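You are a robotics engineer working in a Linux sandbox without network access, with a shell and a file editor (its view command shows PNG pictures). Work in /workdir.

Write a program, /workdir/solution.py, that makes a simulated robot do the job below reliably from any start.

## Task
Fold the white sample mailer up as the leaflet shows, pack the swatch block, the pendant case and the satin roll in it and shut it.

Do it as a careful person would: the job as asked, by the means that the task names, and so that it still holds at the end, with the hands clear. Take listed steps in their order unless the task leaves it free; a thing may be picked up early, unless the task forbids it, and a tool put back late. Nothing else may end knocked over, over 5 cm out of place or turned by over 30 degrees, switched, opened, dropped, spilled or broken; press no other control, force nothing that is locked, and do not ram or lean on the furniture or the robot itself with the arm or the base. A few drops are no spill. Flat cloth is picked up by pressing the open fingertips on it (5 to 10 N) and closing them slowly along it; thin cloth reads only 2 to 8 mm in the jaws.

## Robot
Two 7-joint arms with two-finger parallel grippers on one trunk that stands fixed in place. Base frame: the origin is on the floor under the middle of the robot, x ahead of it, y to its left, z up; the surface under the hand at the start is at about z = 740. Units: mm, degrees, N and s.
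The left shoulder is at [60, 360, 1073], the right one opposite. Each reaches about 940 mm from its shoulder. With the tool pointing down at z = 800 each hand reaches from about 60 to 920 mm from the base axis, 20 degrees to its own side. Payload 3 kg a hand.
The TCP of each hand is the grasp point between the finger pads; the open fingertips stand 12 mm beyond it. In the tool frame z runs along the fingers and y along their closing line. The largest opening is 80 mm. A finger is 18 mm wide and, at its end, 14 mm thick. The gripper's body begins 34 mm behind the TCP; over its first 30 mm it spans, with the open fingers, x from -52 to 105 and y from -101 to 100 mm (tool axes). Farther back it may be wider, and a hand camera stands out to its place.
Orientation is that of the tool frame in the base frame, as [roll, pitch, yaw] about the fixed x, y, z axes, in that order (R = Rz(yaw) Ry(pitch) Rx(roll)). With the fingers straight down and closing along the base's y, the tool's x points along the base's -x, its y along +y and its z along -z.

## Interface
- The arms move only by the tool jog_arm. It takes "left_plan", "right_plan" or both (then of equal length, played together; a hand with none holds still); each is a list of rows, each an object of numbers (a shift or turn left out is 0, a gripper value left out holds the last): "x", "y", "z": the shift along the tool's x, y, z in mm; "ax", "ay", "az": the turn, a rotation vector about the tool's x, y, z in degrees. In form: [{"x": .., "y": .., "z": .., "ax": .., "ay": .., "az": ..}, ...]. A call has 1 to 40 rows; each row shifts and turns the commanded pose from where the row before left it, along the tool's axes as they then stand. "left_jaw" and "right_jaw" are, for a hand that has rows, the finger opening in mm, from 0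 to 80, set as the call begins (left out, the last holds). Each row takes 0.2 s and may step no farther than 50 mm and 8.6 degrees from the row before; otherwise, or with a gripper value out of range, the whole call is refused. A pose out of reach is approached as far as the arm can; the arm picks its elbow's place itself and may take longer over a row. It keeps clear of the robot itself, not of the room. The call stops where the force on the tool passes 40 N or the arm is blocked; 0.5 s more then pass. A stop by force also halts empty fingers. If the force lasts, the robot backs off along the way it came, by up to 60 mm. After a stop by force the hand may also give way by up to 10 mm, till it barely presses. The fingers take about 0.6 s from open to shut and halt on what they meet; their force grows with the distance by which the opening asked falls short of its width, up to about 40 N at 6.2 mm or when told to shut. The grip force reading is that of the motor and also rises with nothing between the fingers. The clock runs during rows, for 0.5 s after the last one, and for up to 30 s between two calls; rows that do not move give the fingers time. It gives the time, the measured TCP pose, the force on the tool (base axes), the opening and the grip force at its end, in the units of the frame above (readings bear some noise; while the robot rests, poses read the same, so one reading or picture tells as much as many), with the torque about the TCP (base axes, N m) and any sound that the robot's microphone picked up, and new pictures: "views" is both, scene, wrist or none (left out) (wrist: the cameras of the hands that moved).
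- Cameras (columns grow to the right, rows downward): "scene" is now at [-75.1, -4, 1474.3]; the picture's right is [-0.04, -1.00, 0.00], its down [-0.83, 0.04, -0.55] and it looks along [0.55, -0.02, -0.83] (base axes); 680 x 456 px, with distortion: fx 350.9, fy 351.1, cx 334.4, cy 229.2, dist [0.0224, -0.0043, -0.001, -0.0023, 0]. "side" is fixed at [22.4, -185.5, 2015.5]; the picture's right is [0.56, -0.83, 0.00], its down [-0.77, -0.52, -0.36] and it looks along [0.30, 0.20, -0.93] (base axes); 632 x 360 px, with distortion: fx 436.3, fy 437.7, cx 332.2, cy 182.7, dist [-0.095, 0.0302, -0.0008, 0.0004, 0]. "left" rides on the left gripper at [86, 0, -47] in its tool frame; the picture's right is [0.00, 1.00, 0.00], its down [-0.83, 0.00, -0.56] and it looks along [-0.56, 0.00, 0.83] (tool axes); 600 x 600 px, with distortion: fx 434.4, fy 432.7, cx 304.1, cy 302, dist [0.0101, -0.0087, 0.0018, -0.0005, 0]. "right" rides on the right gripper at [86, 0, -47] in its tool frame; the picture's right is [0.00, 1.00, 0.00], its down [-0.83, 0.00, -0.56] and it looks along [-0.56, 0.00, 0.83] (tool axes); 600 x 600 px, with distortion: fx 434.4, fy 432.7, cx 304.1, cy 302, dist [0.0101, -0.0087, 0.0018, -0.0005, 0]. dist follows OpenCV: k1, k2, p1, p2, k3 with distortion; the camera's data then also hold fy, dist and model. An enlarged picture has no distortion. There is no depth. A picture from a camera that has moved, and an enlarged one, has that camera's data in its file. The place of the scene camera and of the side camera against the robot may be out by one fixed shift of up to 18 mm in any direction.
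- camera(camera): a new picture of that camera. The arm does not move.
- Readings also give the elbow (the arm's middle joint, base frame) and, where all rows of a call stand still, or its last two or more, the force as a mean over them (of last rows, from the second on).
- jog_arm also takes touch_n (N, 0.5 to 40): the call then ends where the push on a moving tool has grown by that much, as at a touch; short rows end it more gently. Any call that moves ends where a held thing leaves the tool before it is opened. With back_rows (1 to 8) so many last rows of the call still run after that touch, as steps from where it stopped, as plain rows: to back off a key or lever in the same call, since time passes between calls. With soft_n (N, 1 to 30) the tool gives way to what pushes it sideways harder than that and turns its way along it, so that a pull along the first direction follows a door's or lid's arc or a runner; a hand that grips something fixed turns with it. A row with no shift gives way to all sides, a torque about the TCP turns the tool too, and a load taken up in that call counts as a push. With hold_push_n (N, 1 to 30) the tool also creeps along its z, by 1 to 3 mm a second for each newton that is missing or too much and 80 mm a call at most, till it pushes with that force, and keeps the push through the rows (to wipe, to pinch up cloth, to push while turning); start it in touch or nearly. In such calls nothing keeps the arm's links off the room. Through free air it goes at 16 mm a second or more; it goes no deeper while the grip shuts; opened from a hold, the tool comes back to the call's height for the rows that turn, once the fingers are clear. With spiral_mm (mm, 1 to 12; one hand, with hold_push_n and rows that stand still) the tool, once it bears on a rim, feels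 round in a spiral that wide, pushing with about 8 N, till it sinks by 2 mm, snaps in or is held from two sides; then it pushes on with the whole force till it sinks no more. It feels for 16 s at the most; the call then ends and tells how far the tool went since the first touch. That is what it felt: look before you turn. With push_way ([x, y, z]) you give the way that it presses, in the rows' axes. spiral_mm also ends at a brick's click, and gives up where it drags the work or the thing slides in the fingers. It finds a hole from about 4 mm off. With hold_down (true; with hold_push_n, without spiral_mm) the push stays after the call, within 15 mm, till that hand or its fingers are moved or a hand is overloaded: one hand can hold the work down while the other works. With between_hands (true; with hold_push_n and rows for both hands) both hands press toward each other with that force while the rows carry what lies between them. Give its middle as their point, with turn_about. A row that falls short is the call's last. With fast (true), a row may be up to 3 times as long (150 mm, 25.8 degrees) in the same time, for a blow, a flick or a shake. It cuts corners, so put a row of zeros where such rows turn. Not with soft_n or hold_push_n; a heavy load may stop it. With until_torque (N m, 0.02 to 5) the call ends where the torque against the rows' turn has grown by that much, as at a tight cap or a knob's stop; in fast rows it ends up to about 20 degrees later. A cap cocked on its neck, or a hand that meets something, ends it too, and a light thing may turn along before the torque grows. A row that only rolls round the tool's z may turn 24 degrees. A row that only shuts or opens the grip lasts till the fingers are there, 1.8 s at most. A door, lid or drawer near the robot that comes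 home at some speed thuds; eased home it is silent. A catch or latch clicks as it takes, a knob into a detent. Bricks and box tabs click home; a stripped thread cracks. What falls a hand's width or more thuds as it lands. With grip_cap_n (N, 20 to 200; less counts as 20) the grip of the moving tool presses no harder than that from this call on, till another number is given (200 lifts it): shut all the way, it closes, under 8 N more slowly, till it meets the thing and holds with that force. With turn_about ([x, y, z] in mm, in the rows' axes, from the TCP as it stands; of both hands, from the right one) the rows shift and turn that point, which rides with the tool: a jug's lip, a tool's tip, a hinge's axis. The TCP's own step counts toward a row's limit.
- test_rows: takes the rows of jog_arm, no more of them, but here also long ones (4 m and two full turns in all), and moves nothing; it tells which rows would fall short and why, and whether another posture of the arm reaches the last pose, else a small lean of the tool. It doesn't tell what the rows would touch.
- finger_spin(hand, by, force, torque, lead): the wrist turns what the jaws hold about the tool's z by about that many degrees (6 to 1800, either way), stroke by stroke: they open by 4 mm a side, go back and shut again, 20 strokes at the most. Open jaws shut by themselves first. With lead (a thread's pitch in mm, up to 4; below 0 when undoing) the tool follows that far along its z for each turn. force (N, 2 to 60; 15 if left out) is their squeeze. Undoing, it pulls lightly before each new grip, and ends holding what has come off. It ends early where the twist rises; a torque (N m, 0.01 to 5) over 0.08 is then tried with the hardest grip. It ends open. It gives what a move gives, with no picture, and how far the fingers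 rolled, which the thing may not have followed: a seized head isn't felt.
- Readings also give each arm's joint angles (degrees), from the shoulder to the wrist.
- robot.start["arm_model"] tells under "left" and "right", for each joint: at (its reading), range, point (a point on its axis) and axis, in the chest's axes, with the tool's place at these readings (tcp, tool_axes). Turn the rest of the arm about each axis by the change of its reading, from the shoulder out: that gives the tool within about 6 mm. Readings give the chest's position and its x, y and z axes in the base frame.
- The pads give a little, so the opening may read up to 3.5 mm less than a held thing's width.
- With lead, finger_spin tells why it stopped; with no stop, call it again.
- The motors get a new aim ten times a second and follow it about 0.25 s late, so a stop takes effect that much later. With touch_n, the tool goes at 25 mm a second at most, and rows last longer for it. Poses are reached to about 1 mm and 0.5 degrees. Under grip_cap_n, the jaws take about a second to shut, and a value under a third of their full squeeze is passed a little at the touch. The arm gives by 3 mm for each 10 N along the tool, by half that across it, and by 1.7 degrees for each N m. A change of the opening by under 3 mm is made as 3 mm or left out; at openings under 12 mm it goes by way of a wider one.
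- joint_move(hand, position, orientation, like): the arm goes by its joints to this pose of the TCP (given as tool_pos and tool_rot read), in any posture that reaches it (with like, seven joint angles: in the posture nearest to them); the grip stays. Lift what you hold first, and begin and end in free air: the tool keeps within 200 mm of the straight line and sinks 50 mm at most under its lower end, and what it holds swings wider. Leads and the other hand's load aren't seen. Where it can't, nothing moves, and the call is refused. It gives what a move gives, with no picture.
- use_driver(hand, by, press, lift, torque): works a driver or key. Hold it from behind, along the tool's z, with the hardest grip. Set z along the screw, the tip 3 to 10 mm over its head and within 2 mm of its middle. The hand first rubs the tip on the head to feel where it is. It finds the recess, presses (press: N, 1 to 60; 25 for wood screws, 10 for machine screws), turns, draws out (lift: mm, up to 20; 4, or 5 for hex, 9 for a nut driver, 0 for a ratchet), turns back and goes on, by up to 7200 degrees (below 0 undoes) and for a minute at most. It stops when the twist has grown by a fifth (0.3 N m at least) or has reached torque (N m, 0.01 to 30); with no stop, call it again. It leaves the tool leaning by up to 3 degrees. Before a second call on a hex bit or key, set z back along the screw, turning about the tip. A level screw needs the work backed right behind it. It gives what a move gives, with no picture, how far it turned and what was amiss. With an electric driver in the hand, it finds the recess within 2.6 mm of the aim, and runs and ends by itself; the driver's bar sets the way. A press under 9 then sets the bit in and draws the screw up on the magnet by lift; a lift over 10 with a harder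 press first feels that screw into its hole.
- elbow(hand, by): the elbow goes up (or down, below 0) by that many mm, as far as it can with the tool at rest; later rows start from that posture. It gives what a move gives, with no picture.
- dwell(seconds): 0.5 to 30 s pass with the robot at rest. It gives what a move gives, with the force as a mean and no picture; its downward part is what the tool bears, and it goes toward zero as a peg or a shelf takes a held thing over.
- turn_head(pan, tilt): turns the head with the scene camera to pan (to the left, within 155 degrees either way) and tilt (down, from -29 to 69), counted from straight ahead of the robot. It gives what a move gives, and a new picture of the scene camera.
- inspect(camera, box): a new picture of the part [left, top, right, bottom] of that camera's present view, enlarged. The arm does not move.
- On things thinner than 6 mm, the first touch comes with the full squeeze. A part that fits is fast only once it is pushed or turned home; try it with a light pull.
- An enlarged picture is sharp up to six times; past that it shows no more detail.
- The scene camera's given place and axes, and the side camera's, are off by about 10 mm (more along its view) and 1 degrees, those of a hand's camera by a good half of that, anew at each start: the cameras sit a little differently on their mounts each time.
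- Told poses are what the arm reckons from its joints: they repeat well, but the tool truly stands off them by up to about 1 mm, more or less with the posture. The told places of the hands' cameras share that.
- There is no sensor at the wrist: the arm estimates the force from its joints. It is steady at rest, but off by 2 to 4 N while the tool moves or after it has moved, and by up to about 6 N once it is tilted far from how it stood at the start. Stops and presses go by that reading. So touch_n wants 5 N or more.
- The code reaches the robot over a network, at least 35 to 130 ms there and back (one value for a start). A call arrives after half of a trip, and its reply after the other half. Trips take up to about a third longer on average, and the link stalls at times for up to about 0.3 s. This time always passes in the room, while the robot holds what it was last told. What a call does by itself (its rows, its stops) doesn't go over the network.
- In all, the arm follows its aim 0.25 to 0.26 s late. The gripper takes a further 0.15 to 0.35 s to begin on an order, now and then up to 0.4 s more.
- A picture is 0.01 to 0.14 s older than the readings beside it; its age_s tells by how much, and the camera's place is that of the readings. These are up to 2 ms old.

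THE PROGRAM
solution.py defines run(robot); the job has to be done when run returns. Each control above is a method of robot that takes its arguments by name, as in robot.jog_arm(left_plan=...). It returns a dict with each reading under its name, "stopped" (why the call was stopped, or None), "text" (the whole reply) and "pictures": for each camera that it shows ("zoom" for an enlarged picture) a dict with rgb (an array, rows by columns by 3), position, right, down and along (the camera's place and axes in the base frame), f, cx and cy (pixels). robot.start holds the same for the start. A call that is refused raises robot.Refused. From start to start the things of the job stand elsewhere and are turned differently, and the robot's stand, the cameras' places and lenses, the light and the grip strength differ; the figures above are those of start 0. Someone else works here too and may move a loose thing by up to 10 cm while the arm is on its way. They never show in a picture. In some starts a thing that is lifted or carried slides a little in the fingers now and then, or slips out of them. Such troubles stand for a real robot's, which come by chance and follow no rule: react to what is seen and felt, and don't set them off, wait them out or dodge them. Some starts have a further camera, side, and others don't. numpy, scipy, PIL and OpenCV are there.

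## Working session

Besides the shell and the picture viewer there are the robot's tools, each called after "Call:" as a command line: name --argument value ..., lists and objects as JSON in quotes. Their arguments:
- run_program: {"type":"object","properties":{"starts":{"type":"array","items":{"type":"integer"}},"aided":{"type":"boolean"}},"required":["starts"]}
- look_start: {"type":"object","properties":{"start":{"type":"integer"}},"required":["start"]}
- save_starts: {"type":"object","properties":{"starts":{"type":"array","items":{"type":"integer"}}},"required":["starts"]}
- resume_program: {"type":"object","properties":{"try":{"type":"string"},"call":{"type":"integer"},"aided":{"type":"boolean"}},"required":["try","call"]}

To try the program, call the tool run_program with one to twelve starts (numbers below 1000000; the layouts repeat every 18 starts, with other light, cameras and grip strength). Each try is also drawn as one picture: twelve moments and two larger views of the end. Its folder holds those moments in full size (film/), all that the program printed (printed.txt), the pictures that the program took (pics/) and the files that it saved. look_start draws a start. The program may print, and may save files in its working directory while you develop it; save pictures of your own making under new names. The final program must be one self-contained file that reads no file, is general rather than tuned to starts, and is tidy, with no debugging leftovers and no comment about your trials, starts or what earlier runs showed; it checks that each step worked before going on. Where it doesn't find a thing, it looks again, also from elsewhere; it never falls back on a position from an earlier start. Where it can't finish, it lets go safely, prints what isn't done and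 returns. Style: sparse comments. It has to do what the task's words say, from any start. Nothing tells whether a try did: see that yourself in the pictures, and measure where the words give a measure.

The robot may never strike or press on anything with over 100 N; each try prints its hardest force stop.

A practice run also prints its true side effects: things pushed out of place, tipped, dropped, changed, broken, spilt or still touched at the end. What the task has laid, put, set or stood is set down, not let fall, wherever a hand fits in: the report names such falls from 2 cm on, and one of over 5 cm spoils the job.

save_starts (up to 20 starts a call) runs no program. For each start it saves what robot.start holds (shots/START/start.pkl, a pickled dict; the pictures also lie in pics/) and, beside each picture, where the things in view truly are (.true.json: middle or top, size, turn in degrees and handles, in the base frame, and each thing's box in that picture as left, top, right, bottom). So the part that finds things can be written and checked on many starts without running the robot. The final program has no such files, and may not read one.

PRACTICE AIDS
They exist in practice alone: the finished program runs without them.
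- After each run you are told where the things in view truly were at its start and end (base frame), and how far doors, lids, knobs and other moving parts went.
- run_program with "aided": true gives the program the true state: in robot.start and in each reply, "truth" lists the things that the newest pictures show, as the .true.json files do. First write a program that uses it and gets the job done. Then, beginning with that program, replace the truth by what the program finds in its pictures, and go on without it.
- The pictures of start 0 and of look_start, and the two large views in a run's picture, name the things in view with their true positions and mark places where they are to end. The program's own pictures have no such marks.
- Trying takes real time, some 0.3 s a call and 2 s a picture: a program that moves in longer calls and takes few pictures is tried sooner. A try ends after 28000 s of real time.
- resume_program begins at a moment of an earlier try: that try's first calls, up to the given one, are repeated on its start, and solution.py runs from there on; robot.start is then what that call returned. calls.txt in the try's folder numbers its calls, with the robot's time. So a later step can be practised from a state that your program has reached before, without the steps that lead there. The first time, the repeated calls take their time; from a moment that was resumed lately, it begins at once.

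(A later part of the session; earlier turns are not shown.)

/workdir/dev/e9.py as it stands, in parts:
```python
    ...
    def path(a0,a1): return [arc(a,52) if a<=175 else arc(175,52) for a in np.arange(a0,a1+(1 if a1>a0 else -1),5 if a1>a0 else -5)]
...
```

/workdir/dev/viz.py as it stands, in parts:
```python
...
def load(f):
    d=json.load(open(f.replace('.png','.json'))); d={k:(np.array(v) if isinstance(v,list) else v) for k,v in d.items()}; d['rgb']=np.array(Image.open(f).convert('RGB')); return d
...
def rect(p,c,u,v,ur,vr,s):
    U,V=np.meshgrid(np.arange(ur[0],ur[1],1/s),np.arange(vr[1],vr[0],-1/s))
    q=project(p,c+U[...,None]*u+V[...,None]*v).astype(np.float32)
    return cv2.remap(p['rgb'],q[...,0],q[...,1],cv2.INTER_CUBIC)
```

```bash
cd /workdir; ls; ls dev; ls runs | tail -5; cat dev/lib.py dev/kin.py dev/mv.py dev/s_front.py dev/e11.py dev/mk.sh
```

```text
__pycache__
dev
pics
runs
shots
solution.py
start0
e1.py
e10.py
e11.py
e12.py
e13.py
e2.py
e3.py
e4.py
e5.py
e6.py
e7.py
e8.py
e9.py
geo.py
kin.py
lib.py
mk.sh
model.py
mv.py
s_front.py
t1.py
t2.py
t3.py
t4.py
viz.py
021_start3
022_start4
023_start3
024_start3
025_start3
import numpy as np, json, math
from scipy.spatial.transform import Rotation as Rot
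np.set_printoptions(precision=1, suppress=True, linewidth=200)
A=lambda *a: np.array(a,float)
def unit(v):
    v=np.asarray(v,float); return v/np.linalg.norm(v)
def rotv(axis,deg): return Rot.from_rotvec(unit(axis)*np.radians(deg)).as_matrix()
def frame(z,x=None,y=None):
    z=unit(z)
    if x is not None:
        x=np.asarray(x,float); x=unit(x-z*(x@z)); y=np.cross(z,x)
    else:
        y=np.asarray(y,float); y=unit(y-z*(y@z)); x=np.cross(y,z)
    return np.column_stack([x,y,z])
SH={'back wall':'B','front wall':'F','lid':'lid','tuck flap':'tuck'}
for a,c in (('left','L'),('right','R')):
    SH.update({a+' back ear':c+'be',a+' front ear':c+'fe',a+' outer wall':c+'o',a+' wall top':c+'t',a+' inner wall':c+'i',a+' lid wing':c+'w'})
class Bot:
    def __init__(s,robot):
        s.r=robot; s.last=robot.start; s.truth={}; s.n=0; s.note(robot.start); s.cmd={h:s.pose(h) for h in ('left','right')}
    def note(s,r):
        if 'left_tool_pos' in r: s.last=r
        for t in r.get('truth') or []: s.truth[t['name'].replace('white sample mailer','m').strip()]=dict(t,time=s.last['time'])
        return r
    def call(s,name,**k):
        s.n+=1
        return s.note(getattr(s.r,name)(**k))
    def pose(s,h):
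        return np.array(s.last[h+'_tool_pos'],float),Rot.from_euler('xyz',s.last[h+'_tool_rot'],degrees=True).as_matrix()
    def force(s,h): return np.array(s.last[h+'_force'])
    def go(s,left=None,right=None,step=30,turn=7,**k):
        W={h:w for h,w in (('left',left),('right',right)) if w is not None}
        W={h:([w] if isinstance(w,tuple) else list(w)) for h,w in W.items()}
        m=max(len(w) for w in W.values())
        for h in W: W[h]=[s.cmd[h]]+W[h]+[W[h][-1]]*(m-len(W[h]))
        rows={h:[] for h in W}
        for i in range(m):
            n=1
            for h,w in W.items():
                n=max(n,math.ceil(np.linalg.norm(w[i+1][0]-w[i][0])/step-1e-6),math.ceil(np.degrees(Rot.from_matrix(w[i][1].T@w[i+1][1]).magnitude())/turn-1e-6))
            for h,w in W.items():
                (p0,R0),(p1,R1)=w[i],w[i+1]
                rv=Rot.from_matrix(R0.T@R1).as_rotvec()/n
                for j in range(n):
                    R=R0@Rot.from_rotvec(rv*j).as_matrix()
                    d=R.T@(p1-p0)/n; a=np.degrees(rv)
                    rows[h].append(dict(x=float(d[0]),y=float(d[1]),z=float(d[2]),ax=float(a[0]),ay=float(a[1]),az=float(a[2])))
        N=len(next(iter(rows.values())))
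        views=k.pop('views',None)
        for i in range(0,N,40):
            kk=dict(k)
            if views and i+40>=N: kk['views']=views
            r=s.call('jog_arm',**{h+'_plan':rows[h][i:i+40] for h in rows},**kk)
            if r['stopped']:
                if 'as much as was asked' not in r['stopped']: log('  stopped:',s.n,r['stopped'][:100])
                break
        for h,w in W.items():
            e=np.linalg.norm(s.pose(h)[0]-w[-1][0])
            s.cmd[h]=s.pose(h) if (r['stopped'] or e>8 or 'hold_push_n' in k) else w[-1]
            if e>8 and 'hold_push_n' not in k and not r['stopped']:
                log('  SHORT',h,round(e,1),[l for l in r['text'].split('\n') if ': [' not in l and '_' not in l.split(':')[0]])
                if e>25: raise RuntimeError('short')
        if 'sound' in r['text'] or 'heard' in r['text']: log('  SOUND',s.n,[l for l in r['text'].split('\n') if 'sound' in l or 'heard' in l])
        return r
    def wait(s,hands,n=3,**k):
        r=s.call('jog_arm',**{h+'_plan':[dict(x=0)]*n for h in hands},**k)
        if 'hold_push_n' in k:
            for h in hands: s.cmd[h]=s.pose(h)
        return r
    def angles(s,fresh=True):
        return ' '.join(f"{SH[n[2:]]}={t['now']:.0f}" for n,t in sorted(s.truth.items()) if 'now' in t and n.startswith('m ') and abs(t['now'])>.6 and (not fresh or t['time']>=s.last['time']-.5))
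class Box:
    def __init__(s,c,yaw,z=740.):
        a=np.radians(yaw); s.yaw=yaw; s.c=A(c[0],c[1],z); s.M=np.array([[np.cos(a),-np.sin(a),0],[np.sin(a),np.cos(a),0],[0,0,1]])
    def P(s,*p): return s.c+s.M@np.array(p if len(p)==3 else p[0],float)
    def inv(s,p): return s.M.T@(np.asarray(p,float)-s.c)
    def at(s,p,R,pt=(0,0,0)):
        R=s.M@R
        return (s.P(p)-R@np.array(pt,float),R)
def tbox(b):
    m=b.truth['m']; return Box(m['centre'],m['yaw'])
U,V,W=np.eye(3)
LOG=open('log.txt','w')
def log(*a): print(*a,file=LOG,flush=True)
def report(b,tag,views='scene'):
    if views: b.call('camera',camera=views)
    m=b.truth['m']
    log(b.n,tag,'|',b.angles(),'| m',m['centre'],m['yaw'],m['tilt'],'F',b.force('left'),b.force('right'))
def zoom(b,P,hw=60,camera='scene'):
    p=b.cam; X=np.asarray(P,float)-p['position']; z=X@p['along']
    q=A(p['f']*(X@p['right'])/z+p['cx'],p['f']*(X@p['down'])/z+p['cy'])
    return b.call('inspect',camera=camera,box=[int(max(0,q[0]-hw*1.5)),int(max(0,q[1]-hw)),int(min(679,q[0]+hw*1.5)),int(min(455,q[1]+hw))])

def tip(b,B,h,pt):
    p,R=b.pose(h); return B.inv(p+R@A(*pt))
def st(b,B,h,pt,tag):
    p,R=b.cmd[h]
    log(b.n,tag,'tip',tip(b,B,h,pt),'cmd',B.inv(p+R@A(*pt)),'F',B.M.T@b.force(h),'gap',b.last[h+'_finger_gap'])
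def ori(xdir,lu=0,lv=0):
    a=np.radians(xdir); R=frame(z=-W,x=A(np.cos(a),np.sin(a),0)); l=math.hypot(lu,lv)
    return rotv(A(-lv,lu,0),l)@R if l>1e-6 else R
def hori(xdir,lean):
    a=np.radians(xdir); return ori(xdir,lean*np.cos(a),lean*np.sin(a))
class Arm:
    def __init__(s,m,chest=(0,0,1073.)):
        s.q0=np.radians(m['at']); s.lim=np.radians(m['range']); s.pt=np.array(m['point'])+chest; s.ax=np.array([unit(a) for a in m['axis']])
        s.p0=np.array(m['tcp'])+chest; u,_,vt=np.linalg.svd(np.array(m['tool_axes']).T); s.R0=u@vt
    def fk(s,q):
        R=np.eye(3); t=np.zeros(3); P=[];X=[]
        for i in range(7):
            P.append(R@s.pt[i]+t); X.append(R@s.ax[i])
            a=s.ax[i]; K=np.array([[0,-a[2],a[1]],[a[2],0,-a[0]],[-a[1],a[0],0]]); d=q[i]-s.q0[i]
            Ri=np.eye(3)+math.sin(d)*K+(1-math.cos(d))*K@K
            t=R@(s.pt[i]-Ri@s.pt[i])+t; R=R@Ri
        return R@s.p0+t,R@s.R0,np.array(P),np.array(X)
def ik(a,p,R,q,it=60,pull=.15):
    q=q.copy()
    for k in range(it):
        pp,RR,P,X=a.fk(q)
        e=np.r_[(p-pp)/300,Rot.from_matrix(R@RR.T).as_rotvec()]
        J=np.vstack([np.cross(X,pp-P).T/300,X.T]); Ji=J.T@np.linalg.inv(J@J.T+1e-4*np.eye(6))
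        d=Ji@e
        if k<it-6:
            mid=a.lim.mean(1); half=(a.lim[:,1]-a.lim[:,0])/2
            g=-((q-mid)/half)**7*2; g[2]-=q[2]*.5
            d+=(np.eye(7)-Ji@J)@g*pull
        n=np.abs(d).max()
        q=np.clip(q+d*min(1,.35/max(n,1e-9)),a.lim[:,0],a.lim[:,1])
        if n<1e-4: break
    pp,RR,_,_=a.fk(q)
    return q,np.linalg.norm(p-pp)+5*np.degrees(Rot.from_matrix(R@RR.T).magnitude())
def posture(a,poses):
    best=None
    for j7 in (-170,-45,80):
        q=np.radians([20,10,0,125,0,50,j7]); Q=[]; m=1e9
        for p,R in poses:
            q,e=ik(a,p,R,q); Q.append(q); m=min(m,np.degrees(min((q-a.lim[:,0]).min(),(a.lim[:,1]-q).min()))-e)
        if best is None or m>best[0]: best=(m,Q[0])
    return best
def jmove(b,h,pose,then=()):
    m,q=posture(b.arm[h],[pose]+list(then))
    r=b.call('joint_move',hand=h,position=[float(x) for x in pose[0]],orientation=[float(x) for x in Rot.from_matrix(pose[1]).as_euler('xyz',degrees=True)],like=[float(x) for x in np.degrees(q)])
    b.cmd[h]=pose if np.linalg.norm(b.pose(h)[0]-pose[0])<4 else b.pose(h)
    if m<5 or r['stopped']: log('  jmove',h,'margin',round(m),r['stopped'],r[h+'_joint angles'])
def up(pose,d): return (pose[0]+A(0,0,d),pose[1])
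def setup(robot):
    b=Bot(robot); b.arm={h:Arm(MODEL[h]) for h in MODEL}; return b
def park(b,h):
    p,R=b.cmd[h]; s=1 if h=='left' else -1
    b.go(**{h:(A(p[0],p[1],max(p[2],1000)),R)},step=45)
    jmove(b,h,(A(380,520 if s>0 else -330,1080),frame(z=-W,x=A(-1,0,0))))
def box(b):
    b.call('camera',camera='scene'); return tbox(b)
def touch(b,B,h,p,R,pt,above=7,n=6):
    b.go(**{h:B.at(A(*p)+A(0,0,above),R,pt)})
    r=b.go(**{h:B.at(A(*p)-A(0,0,6),R,pt)},touch_n=n,step=2)
    return tip(b,B,h,pt)[2]
def way(b,h,d): return [float(x) for x in b.cmd[h][1].T@unit(d)]
def hold(b,B,h,p,R,pt=(0,0,12),n=24,d=-W):
    b.go(**{h:B.at(A(*p)+A(0,0,10),R,pt)}); f0=b.force(h)
    b.go(**{h:B.at(A(*p)-A(0,0,6),R,pt)},touch_n=6,step=2)
    b.wait([h],5,hold_push_n=n,hold_down=True,push_way=way(b,h,B.M@d)); b.bias=f0
    log('hold',B.M.T@(b.force(h)-f0),'bias',B.M.T@f0)
def sync(b,h): b.cmd[h]=b.pose(h)
def lift(b,h,d):
    b.go(**{h:up(b.cmd[h],d)},step=45); sync(b,h)
def ang(b,n): return b.truth['m '+n]['now']
def front(b,B):
    RL=hori(-90,-35); pt=(-6,0,12); u=40; q=(0,-14,12)
    hp=(-25,15,3)
    jmove(b,'left',B.at(A(*hp)+A(0,0,200),RL,pt),[B.at(hp,RL,pt)])
    hold(b,B,'left',hp,RL,pt,n=25,d=A(0,-.42,-1))
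    R=ori(0,0,1)
    def rep(t): report(b,t); log('      L',B.M.T@(b.force('left')-b.bias),'R',B.M.T@(b.force('right')-f0),tip(b,B,'right',q))
    jmove(b,'right',B.at((u+60,-150,150),R,q),[B.at((u,-130,0),R,q),B.at((u,-30,10),R,q)])
    b.go(right=B.at((u,-130,30),R,q),right_jaw=0)
    h=touch(b,B,'right',(u,-117,3),R,q)-3; log('table',h)
    b.go(right=[B.at((u,-117,h+7),R,q),B.at((u,-129,h+7),R,q),B.at((u,-129,h+.4),R,q)]); f0=b.force('right')
    h+=.4; rep('before')
    b.go(right=B.at((u,-120,h),R,q),step=3); rep('push')
    n=-(B.M.T@(b.force('right')-f0))[1]; r0=48.5-np.clip((13-n)*.35,-1,3)
    b.go(right=B.at((u,-71.5-r0,h),R,q),step=3); rep('push')
    def arc(a,r,lv=0,dv=0): return B.at((u,dv-71.5-r*np.cos(np.radians(a)),h+r*np.sin(np.radians(a))),ori(0,min(12,max(0,a-45)*.3) if a<130 else 12-(a-130)*.3,lv),q)
    b.go(right=[arc(a,r0,1,0) for a in np.arange(4,21,4)]); rep(20)
    b.go(right=[arc(a,r0,1,0) for a in np.arange(24,46,4)]); rep(45)
    if ang(b,'front wall')<25: return False
    b.go(right=[arc(a,47-(a-50)*.1,-(a-45)*.25) for a in np.arange(50,91,8)]); rep(90)
    b.go(right=[arc(a,43.5,-12) for a in np.arange(90,131,8)]); rep(130)
    lift(b,'left',30); b.go(left=B.at((-100,150,200),RL,pt)); rep('free'); B=tbox(b)
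    b.go(right=[arc(a,43.5,-12+(a-130)*.3) for a in np.arange(130,167,6)]); rep(166)
    b.go(right=up(b.cmd['right'],-12),touch_n=15,step=2); rep('pressed')
    b.go(right=[arc(a,43.5,-10) for a in np.arange(166,70,-6)]+[arc(70,80,-10)]); rep('rel')
    return True
def run(robot):
    b=setup(robot); B=tbox(b)
    front(b,B)
#!/bin/bash
cd /workdir/dev; cat lib.py kin.py model.py mv.py "$@" > ../solution.py; python3 -m py_compile ../solution.py
```

```bash
cd /workdir; cat dev/geo.py; cat runs/025_start3/log.txt; ls runs/025_start3 runs/025_start3/pics runs/025_start3/film
```

```text
# local clearance + IK model (development only)
import pickle, cv2, sys
src=open('/workdir/dev/lib.py').read().replace("LOG=open('log.txt','w')","LOG=sys.stdout")
exec(src); exec(open('/workdir/dev/kin.py').read())
M0=pickle.load(open('/workdir/shots/0/start.pkl','rb'))['arm_model']
ARM={h:Arm(M0[h]) for h in M0}
def ik(h,p,R,q=None,it=60,pull=.15):
    a=ARM[h]; q=(a.q0.copy() if q is None else q.copy())
    for k in range(it):
        pp,RR,P,X=a.fk(q)
        e=np.r_[(p-pp)/300,Rot.from_matrix(R@RR.T).as_rotvec()]
        J=np.vstack([np.cross(X,pp-P).T/300,X.T]); Ji=J.T@np.linalg.inv(J@J.T+1e-4*np.eye(6))
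        d=Ji@e
        if k<it-6:
            mid=a.lim.mean(1); half=(a.lim[:,1]-a.lim[:,0])/2
            g=-((q-mid)/half)**7*2; g[2]-=q[2]*.5
            d+=(np.eye(7)-Ji@J)@g*pull
        n=np.abs(d).max()
        q=np.clip(q+d*min(1,.35/max(n,1e-9)),a.lim[:,0],a.lim[:,1])
        if n<1e-4: break
    pp,RR,_,_=a.fk(q)
    return q,np.linalg.norm(p-pp)+5*np.degrees(Rot.from_matrix(R@RR.T).magnitude())
def ikbest(h,p,R):
    best=None
    for j7 in (-170,-45,80):
        q=ARM[h].q0.copy(); q[6]=np.radians(j7); q,e=ik(h,p,R,q)
        m=margin(h,q)
        if best is None or (e>1,-m)<(best[1]>1,-best[2]): best=(q,e,m)
    return best
def margin(h,q): l=ARM[h].lim; return np.degrees(min((q-l[:,0]).min(),(l[:,1]-q).min()))
def caps(h,q):
    p,R,P,X=ARM[h].fk(q); w=P[5]; e=P[3]; f=X[4]*np.sign(X[4]@(w-e)); y=X[5]*(-1 if h=='left' else 1)
    return [(P[0],P[2],65),(P[2],e,65),(w-f*384,w-f*220,62),(w-f*200+y*60,w+y*82,42),(w+y*40,w+y*82,50),(w,p-R[:,2]*207,48),(p-R[:,2]*150,p-R[:,2]*245,45)]
def cap_pts(c,n=8):
    return np.vstack([np.linspace(a,b,n) for a,b,r in c]),np.concatenate([[r]*n for a,b,r in c])
def armarm(ql,qr):
    a,ra=cap_pts(caps('left',ql)); b,rb=cap_pts(caps('right',qr))
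    return (np.linalg.norm(a[:,None]-b[None],axis=2)-ra[:,None]-rb[None]).min()
def hand_boxes(g):
    B=[('body',(-20,20),(-101,101),(-60,-34)),('body',(-28,28),(-101,101),(-110,-60)),('cam',(74,109),(-17,17),(-83,-46)),('stalk',(28,80),(-10,10),(-90,-66)),('bbox',(-52,-28),(-20,20),(-82,-43)),('wrist',(-40,40),(-40,40),(-250,-108))]
    for s in (1,-1):
        B+=[('tip',(-9,9),tuple(sorted((s*g/2,s*(g/2+14)))),(-6,12)),('fing',(-10,10),tuple(sorted((s*(g/2+2),s*(g/2+19)))),(-15,-6)),('fing',(-10,10),tuple(sorted((s*(g/2+2),s*(g/2+25)))),(-35,-15))]
    return [(n,A(*[np.mean(r) for r in (x,y,z)]),A(*[(r[1]-r[0])/2 for r in (x,y,z)])) for n,x,y,z in B]
CORN=np.array([[i,j,k] for i in(-1,1) for j in(-1,1) for k in(-1,1)],float)
def sdf(P,c,h):
    d=np.abs(P-c)-h; return np.linalg.norm(np.maximum(d,0),axis=1)+np.minimum(d.max(1),0)
def hand_pts(g):
    out=[]
    for n,c,h in hand_boxes(g):
        ax=[np.linspace(-k,k,max(2,int(2*k/12)+1)) for k in h]
        G=np.stack(np.meshgrid(*ax),-1).reshape(-1,3); out.append(c+G[(np.abs(np.abs(G)-h)<1e-6).any(1)])
    return np.vstack(out)
def hand_vs(pose,g,P,skip=()):
    p,R=pose; Q=(P-p)@R
    return min((sdf(Q,c,h).min(),n) for n,c,h in hand_boxes(g) if n not in skip)
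def hand_table(pose,g,z=740,skip=('tip',)):
    p,R=pose
    return min((((c+CORN*h)@R.T+p)[:,2].min()-z,n) for n,c,h in hand_boxes(g) if n not in skip)
def hand_hand(a,ga,b,gb): return hand_vs(a,ga,hand_pts(gb)@b[1].T+b[0])
# panels: name -> parent, hinge point, axis, polygon (flat coordinates)
def mir(P,su=1,sv=1): return [(u*su,v*sv) for u,v in P]
EAR=[(104.7,73.6),(167,73.7),(171.3,78),(171.3,106),(146,118.5),(104.7,122)]
WING=[(97.3,257),(140.5,241.5),(140.5,185.5),(133,168),(125,153),(118,141),(111,133),(103,128),(97.3,127)]
def rc(u0,u1,v0,v1): return [(u0,v0),(u1,v0),(u1,v1),(u0,v1)]
PAN={'base':(None,None,None,rc(-108,108,-71.5,71.5)),'F':('base',(0,-71.5),-U,rc(-104.7,104.7,-123.5,-71.5)),'B':('base',(0,71.5),U,rc(-104.7,104.7,71.5,124.3)),
 'lid':('B',(0,124.3),U,rc(-97.3,97.3,124.3,263.5)),'tuck':('lid',(0,263.5),U,rc(-92,92,263.5,310))}
for c,s in (('R',1),('L',-1)):
    PAN.update({c+'fe':('F',(s*104.7,0),-s*V,mir(EAR,s,-1)),c+'be':('B',(s*104.7,0),-s*V,mir(EAR,s)),c+'w':('lid',(s*97.3,0),-s*V,mir(WING,s)),
     c+'o':('base',(s*108,0),-s*V,mir(rc(108,161,-72.7,72.7),s)),c+'t':(c+'o',(s*161,0),-s*V,mir(rc(161,168,-70,70),s)),c+'i':(c+'t',(s*168,0),-s*V,mir([(168,-69),(218,-66),(218,66),(168,69)],s))})
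def xf(n,ang):
    par,h,ax,_=PAN[n]
    if par is None: return np.eye(3),np.zeros(3)
    R0,t0=xf(par,ang); R=rotv(ax,ang.get(n,0)); h=A(*h,1.5)
    return R0@R,R0@(h-R@h)+t0
def mp(n,ang,u,v,w=1.5): R,t=xf(n,ang); return R@A(u,v,w)+t
def _samp(poly,s=5):
    P=np.array(poly,float); out=[np.linspace(a,b,int(np.linalg.norm(b-a)/s)+2) for a,b in zip(P,np.roll(P,-1,0))]
    G=np.stack(np.meshgrid(np.arange(P[:,0].min(),P[:,0].max(),9),np.arange(P[:,1].min(),P[:,1].max(),9)),-1).reshape(-1,2)
    G=G[[cv2.pointPolygonTest(P.astype(np.float32),tuple(map(float,g)),False)>0 for g in G]]
    Q=np.vstack(out+[G]); return np.c_[Q,np.full(len(Q),1.5)]
SAMP={n:_samp(PAN[n][3]) for n in PAN}
def card_pts(B,ang):
    o={}
    for n in PAN:
        R,t=xf(n,ang); o[n]=(SAMP[n]@R.T+t)@B.M.T+B.c
    return o
def hand_card(pose,g,C,skip=('tip',)):
    d,n=min((hand_vs(pose,g,P,skip),n) for n,P in C.items()); return d[0]-1.5,d[1]+'/'+n
def arm_card(h,q,C):
    a,r=cap_pts(caps(h,q)); P=np.vstack(list(C.values()))[::3]
    return (np.linalg.norm(a[:,None]-P[None],axis=2)-r[:,None]).min()
PLACES=[(330,180),(430,200),(545,290),(510,260),(420,290)]
def check(tag,yaw,ang,L=None,Rr=None,places=PLACES):
    # L,Rr: (point,R,toolpoint,gap) in box frame
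    s=tag+' '; B=Box((400,200),yaw); C=card_pts(B,ang); H={h:x for h,x in (('left',L),('right',Rr)) if x}
    for h,x in H.items():
        P=B.at(*x[:3]); s+='| %s tab %.0f %s card %.0f %s '%(h[0],*hand_table(P,x[3]),*hand_card(P,x[3],C))
    if len(H)==2: s+='| hh %.0f %s '%hand_hand(B.at(*L[:3]),L[3],B.at(*Rr[:3]),Rr[3])
    for c in places:
        B=Box(c,yaw); Q={h:ikbest(h,*B.at(*x[:3])) for h,x in H.items()}
        s+='\n    '+str(c)+' '.join(f" {h[0]} {np.degrees(q).round().astype(int)} {'OUT %.0f'%e if e>1 else ''} card {arm_card(h,q,card_pts(B,ang)):.0f}" for h,(q,e,m) in Q.items())
        if len(H)==2: s+=' aa %.0f'%armarm(Q['left'][0],Q['right'][0])
    print(s)
LAY=[(375,82,-62),(381,93,-75),(439,222,-123),(355,95,-101),(510,163,-108),(424,171,-112),(379,141,-79),(420,278,-95),(387,131,-116),(466,50,-101),(397,76,-79),(411,187,-75),(392,53,-113),(392,124,-78),(397,158,-80),(325,29,-87),(457,211,-110),(546,253,-38)]
def seq(B,steps,verbose=False):
    # steps: list of (ang,{hand:(p,R,pt,gap)}); returns worst margins
    res=dict(lim=1e9,aa=1e9,hh=1e9,card=1e9,tab=1e9,arm=1e9); Q={}
    for h in ('left','right'):
        P=[B.at(*s[1][h][:3]) for s in steps if h in s[1]]
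        if not P: continue
        best=None
        for j7 in (-170,-45,80):
            q=np.radians([20,10,0,125,0,50,j7]); qs=[]; m=1e9
            for p in P:
                q,e=ik(h,*p,q,it=40); qs.append(q); m=min(m,margin(h,q)-e)
            if best is None or m>best[0]: best=(m,qs)
        Q[h]=iter(best[1]); res['lim']=min(res['lim'],best[0]); res['lim'+h[0]]=best[0]
    for ang,H in steps:
        C=card_pts(B,ang); q={h:next(Q[h]) for h in H}; o=''
        for h,x in H.items():
            P=B.at(*x[:3]); t=hand_table(P,x[3]); c=hand_card(P,x[3],C); ac=arm_card(h,q[h],C)
            res['tab']=min(res['tab'],t[0]); res['card']=min(res['card'],c[0]); res['arm']=min(res['arm'],ac)
            o+=f' {h[0]} {np.degrees(q[h]).round().astype(int)} tab {t[0]:.0f} {t[1]} card {c[0]:.0f} {c[1]} arm {ac:.0f}|'
        if len(H)==2:
            hh=hand_hand(B.at(*H['left'][:3]),H['left'][3],B.at(*H['right'][:3]),H['right'][3]); aa=armarm(q['left'],q['right'])
            res['hh']=min(res['hh'],hh[0]); res['aa']=min(res['aa'],aa); o+=f' hh {hh[0]:.0f} {hh[1]} aa {aa:.0f}'
        if verbose: print('   ',{k:round(v) for k,v in ang.items()},o)
    return ' '.join(f'{k} {v:.0f}' for k,v in res.items() if v<1e8)
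def armarm_(a,b):
    return np.linalg.norm(np.linspace(a[0],a[1],12)[:,None]-np.linspace(b[0],b[1],12)[None],axis=2).min()-a[2]-b[2]
_aa=armarm
def hand_arm(h,q,ho,qo):
    p,R,_,_=ARM[h].fk(q); a,r=cap_pts(caps(ho,qo)); Q=(a-p)@R
    return min((sdf(Q,c,hh)-r).min() for n,c,hh in hand_boxes(80) if n!='wrist')
def armarm(ql,qr): return min(_aa(ql,qr),hand_arm('left',ql,'right',qr),hand_arm('right',qr,'left',ql))
hold [-3.4  1.7 27.3] bias [ 0.6  0.1 -0.8]
table 0.281652406662829
10 before |  | m [355.0, 95.0, 741.0] -101.0 0 F [ 2.2  2.1 26.7] [0.4 0.  0.6]
      L [-3.1  1.6 27.5] R [0. 0. 0.] [  39.5 -127.6    0.2]
12 push |  | m [355.0, 95.0, 741.0] -101.0 0 F [ 2.6  1.9 26.5] [-8.3  2.1 -0.6]
      L [-3.   2.1 27.3] R [-0.4 -8.9 -1.2] [  39.3 -122.9    0.4]
14 push |  | m [355.0, 95.0, 741.0] -101.0 0 F [ 2.9  1.9 26.3] [-11.4   0.2   0.1]
      L [-3.   2.4 27.1] R [  2.1 -11.6  -0.5] [  39.4 -122.7    0.4]
16 20 | F=16 | m [356.0, 94.0, 741.0] -101.0 0 F [ 4.2  0.6 25.4] [-10.5   0.   -4.6]
      L [-2.   3.9 26.2] R [  2.1 -10.7  -5.2] [  40.7 -119.5   14.8]
18 45 | F=39 | m [357.0, 94.0, 741.0] -101.0 0 F [ 4.7  0.4 25. ] [-13.8  -2.    1. ]
      L [-1.9  4.4 25.8] R [  4.7 -13.6   0.4] [  40.9 -109.7   33.3]
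20 90 | F=86 | m [357.0, 94.0, 741.0] -101.0 0 F [ 4.8  0.1 24.7] [-7.   0.5  3.1]
      L [-1.6  4.6 25.5] R [ 0.9 -7.4  2.5] [ 38.7 -72.8  45.1]
22 130 | F=130 | m [357.0, 94.0, 741.0] -101.0 0 F [ 4.5  0.3 25.1] [-2.3  0.2  4.9]
      L [-1.7  4.2 25.9] R [ 0.3 -2.7  4.3] [ 39.  -43.5  35.8]
  SHORT left 9.8 ['time: 25.3']
25 free | F=129 | m [358.0, 94.0, 741.0] -101.0 0 F [-0.5 -0.8 -3.8] [-1.3 -1.1  5. ]
      L [ 0.3 -0.5 -3. ] R [ 1.4 -1.5  4.4] [ 38.8 -42.5  35.6]
  SHORT right 13.7 ['time: 29.5']
27 166 | F=143 Lfe=-11 Rfe=-11 | m [367.0, 95.0, 741.0] -100.0 0 F [ 0.5 -1.4 -3.1] [-5.8 -2.9 29.3]
      L [ 0.7  0.6 -2.3] R [ 4.  -5.5 28.7] [ 36.1 -28.6  24.6]
  stopped: 28 stopped in row 5 (right hand): the force on the tool passed its limit at 43 N (the readings are from
29 pressed | F=140 Lfe=-14 Rfe=-14 | m [377.0, 94.0, 741.0] -100.0 0 F [-0.7 -0.5 -2.8] [1.4 1.6 4.1]
      L [ 0.  -0.7 -2. ] R [-1.8  0.7  3.5] [ 35.3 -26.2  25.8]
31 rel | F=81 Lfe=-6 Rfe=-6 | m [388.0, 91.0, 742.0] -99.0 0 F [-0.7 -0.7 -1.8] [-0.4  0.  -1.2]
      L [ 0.2 -0.7 -1. ] R [ 0.2 -0.8 -1.8] [ 41.1 -98.3  72.7]
runs/025_start3:
calls.txt
film
film.png
log.txt
pics
printed.txt
solution.py

runs/025_start3/film:
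00_0s.png
01_5s.png
02_15s.png
03_16s.png
04_17s.png
05_19s.png
06_23s.png
07_24s.png
08_27s.png
09_30s.png
10_35s.png
11_35s.png

runs/025_start3/pics:
000_left.json
000_left.png
000_right.json
000_right.png
000_scene.json
000_scene.png
000_side.json
000_side.png
012_scene.json
012_scene.png
014_scene.json
014_scene.png
016_scene.json
016_scene.png
018_scene.json
018_scene.png
020_scene.json
020_scene.png
022_scene.json
022_scene.png
024_scene.json
024_scene.png
027_scene.json
027_scene.png
029_scene.json
029_scene.png
031_scene.json
031_scene.png
033_scene.json
033_scene.png
```

View /workdir/runs/025_start3/film.png

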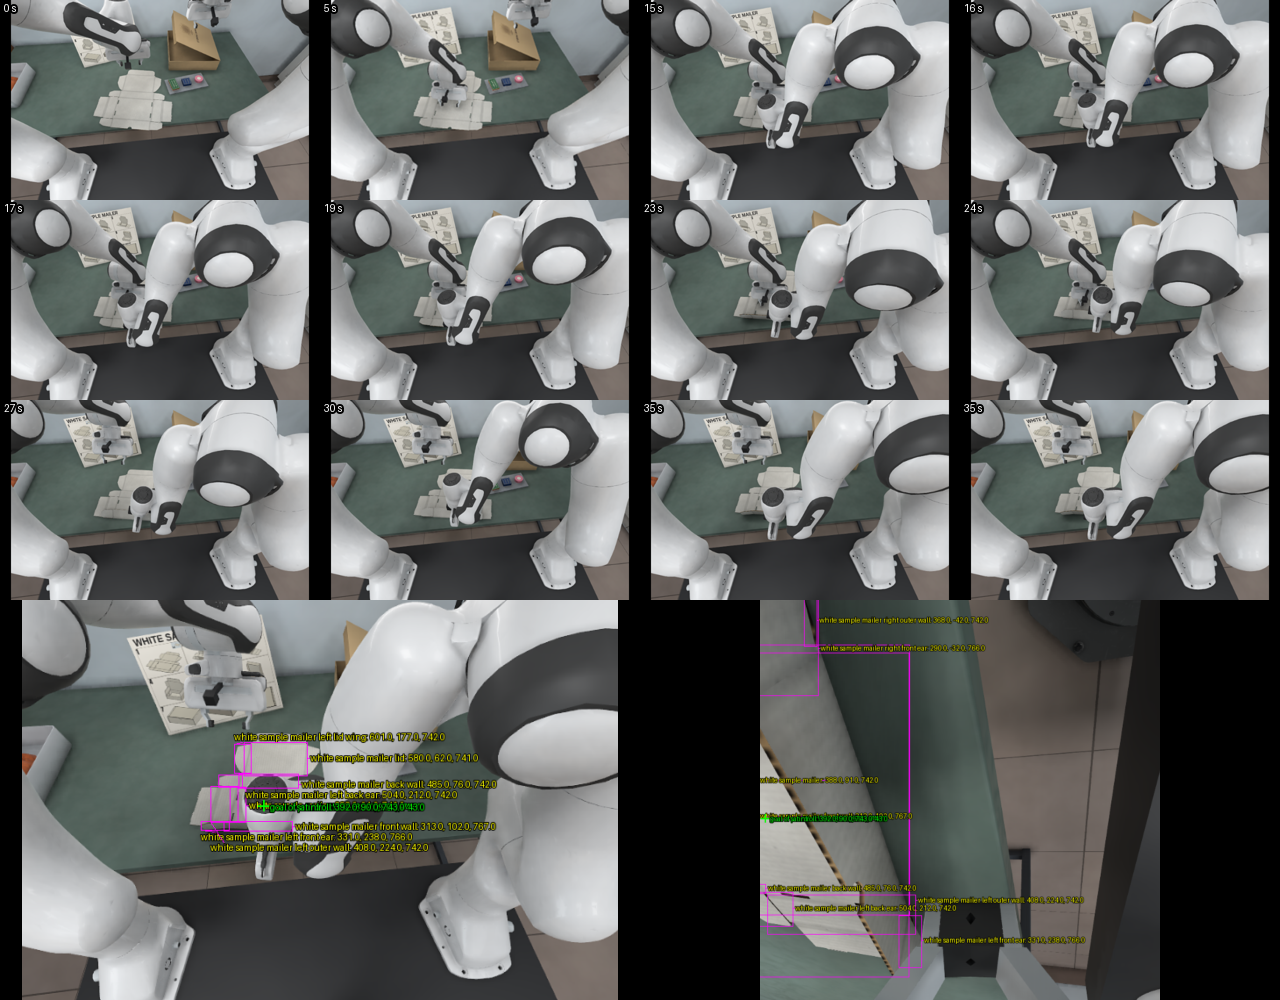

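View /workdir/start0/pics/000_scene.png

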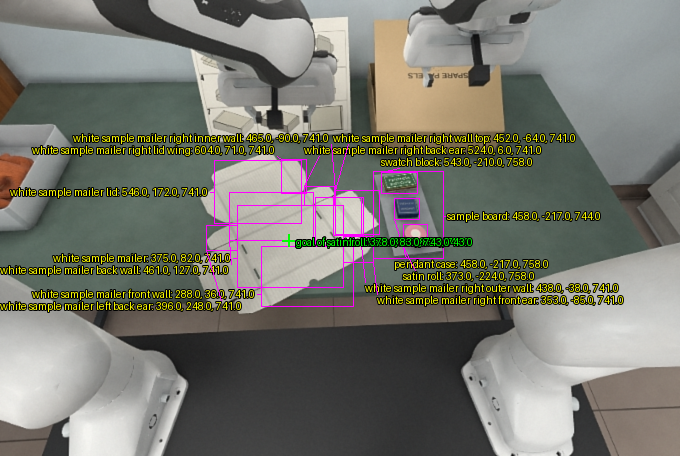

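```bash
cd /workdir; ls shots/3 shots/3/pics; python3 - <<'E'
import json,glob
for s in range(18):
    T={}
    for f in glob.glob(f'shots/{s}/pics/*.true.json'):
        d=json.load(open(f)); d=d if isinstance(d,list) else d.get('things',d)
        for t in d: T[t['name']]=t
    if s==3:
        for n,t in T.items():
            if 'mailer ' not in n: print(n,{k:v for k,v in t.items() if k not in('name','box')})
    print(s,' | '.join(f"{n[:9]} {[round(x) for x in t.get('centre',t.get('top',[0]))[:2]]} {t.get('yaw')}" for n,t in sorted(T.items()) if 'mailer ' not in n and 'goal' not in n and n[:3] not in('sat','pen','swa')))
E
cat dev/viz.py
```

```text
shots/3:
pics
start.pkl

shots/3/pics:
000_left.json
000_left.png
000_left.true.json
000_right.json
000_right.png
000_right.true.json
000_scene.json
000_scene.png
000_scene.true.json
000_side.json
000_side.png
000_side.true.json
0 sample bo [458, -217] -85.0 | white sam [375, 82] -62.0
1 leaflet [812, 132] -90.0 | mailing b [690, -374] 93.0 | mailing b [688, -374] None | sample bo [352, -251] 125.0 | white sam [381, 93] -75.0
2 mailing b [741, -187] -83.0 | mailing b [744, -187] None | white sam [439, 222] -123.0
white sample mailer {'centre': [355.0, 95.0, 741.0], 'size': [216.0, 143.0, 3.0], 'yaw': -101.0, 'tilt': 0, 'foot_top_z': [740.0, 743.0]}
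swatch block {'centre': [497.0, -161.0, 758.0], 'size': [85.0, 45.0, 18.0], 'yaw': 12.0, 'tilt': 0, 'foot_top_z': [749.0, 767.0]}
pendant case {'centre': [510.0, -245.0, 758.0], 'size': [52.0, 52.0, 18.0], 'yaw': 5.0, 'tilt': 0, 'foot_top_z': [749.0, 767.0]}
satin roll {'centre': [522.0, -329.0, 758.0], 'size': [52.0, 52.0, 18.0], 'yaw': 9.0, 'tilt': 0, 'foot_top_z': [749.0, 767.0]}
mailing box lid {'centre': [797.0, -336.0, 900.0], 'handles': [[811.0, -203.0, 967.0]], 'moves': 'turns', 'axis': [0.99, -0.11, 0.0], 'pivot': [779.0, -498.0, 822.0], 'now': 25.8, 'shut_open': [0.0, 125.0]}
3 mailing b [797, -336] None | white sam [355, 95] -101.0
4 mailing b [945, -183] None | sample bo [559, -135] 132.0 | white sam [510, 163] -108.0
5 leaflet [917, 97] -88.0 | mailing b [785, -315] 89.0 | mailing b [782, -315] None | sample bo [389, -302] -164.0 | white sam [424, 171] -112.0
6 mailing b [787, -341] None | sample bo [439, -167] -91.0 | white sam [379, 141] -79.0
7 mailing b [763, -214] 166.0 | mailing b [762, -216] None | sample bo [387, -118] 38.0 | white sam [420, 278] -95.0
8 leaflet [823, 173] -78.0 | sample bo [399, -208] -81.0 | white sam [387, 131] -116.0
9 sample bo [481, -324] 77.0 | white sam [466, 50] -101.0
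10 leaflet [850, 40] -90.0 | mailing b [718, -389] None | sample bo [377, -348] 20.0 | white sam [397, 76] -79.0
11 sample bo [451, -137] -86.0 | white sam [411, 187] -75.0
12 sample bo [385, -353] 137.0 | white sam [392, 53] -113.0
13 leaflet [864, 65] -98.0 | mailing b [759, -417] None | sample bo [391, -250] -174.0 | white sam [392, 124] -78.0
14 sample bo [498, -146] 105.0 | white sam [397, 158] -80.0
15 leaflet [788, 179] -88.0 | sample bo [364, -275] 95.0 | white sam [325, 29] -87.0
16 mailing b [826, -323] None | sample bo [424, -184] -14.0 | white sam [457, 211] -110.0
17 mailing b [864, -320] None | sample bo [492, -140] -8.0 | white sam [546, 253] -38.0
import numpy as np, json, cv2, glob
from PIL import Image
def load(f):
    d=json.load(open(f.replace('.png','.json'))); d={k:(np.array(v) if isinstance(v,list) else v) for k,v in d.items()}; d['rgb']=np.array(Image.open(f).convert('RGB')); return d
def project(p,X):
    X=np.asarray(X,float)-p['position']; z=X@p['along']; x=X@p['right']/z; y=X@p['down']/z
    if 'dist' in p:
        k1,k2,p1,p2,k3=p['dist']; r=x*x+y*y; g=1+k1*r+k2*r*r+k3*r**3
        x,y=x*g+2*p1*x*y+p2*(r+2*x*x),y*g+p1*(r+2*y*y)+2*p2*x*y
    return np.stack([p['f']*x+p['cx'],p.get('fy',p['f'])*y+p['cy']],-1)
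def rect(p,c,u,v,ur,vr,s):
    U,V=np.meshgrid(np.arange(ur[0],ur[1],1/s),np.arange(vr[1],vr[0],-1/s))
    q=project(p,c+U[...,None]*u+V[...,None]*v).astype(np.float32)
    return cv2.remap(p['rgb'],q[...,0],q[...,1],cv2.INTER_CUBIC)
```

```bash
cd /workdir; cat > dev/t5.py <<'E'
import sys; sys.path.insert(0,'/workdir/dev')
from viz import *
out=[]
for s in range(18):
    p=load(f'/workdir/shots/{s}/pics/000_scene.png')
    im=rect(p,np.array([0,0,740.]),np.array([0,-1.,0]),np.array([1.,0,0]),(-900,450),(100,950),.29).copy()
    for y in range(-400,901,200): cv2.line(im,(int((900-y)*.29),0),(int((900-y)*.29),im.shape[0]),(255,255,0) if y else (255,0,0),1)
    for x in range(200,901,200): cv2.line(im,(0,int((950-x)*.29)),(im.shape[1],int((950-x)*.29)),(255,255,0),1)
    cv2.putText(im,str(s),(5,20),0,.7,(255,0,0),2); out.append(im)
Image.fromarray(np.vstack([np.hstack(out[i*3:i*3+3]) for i in range(6)])).save('/workdir/pics/lay.png')
E
python3 dev/t5.py
```

```text
(no output)
```

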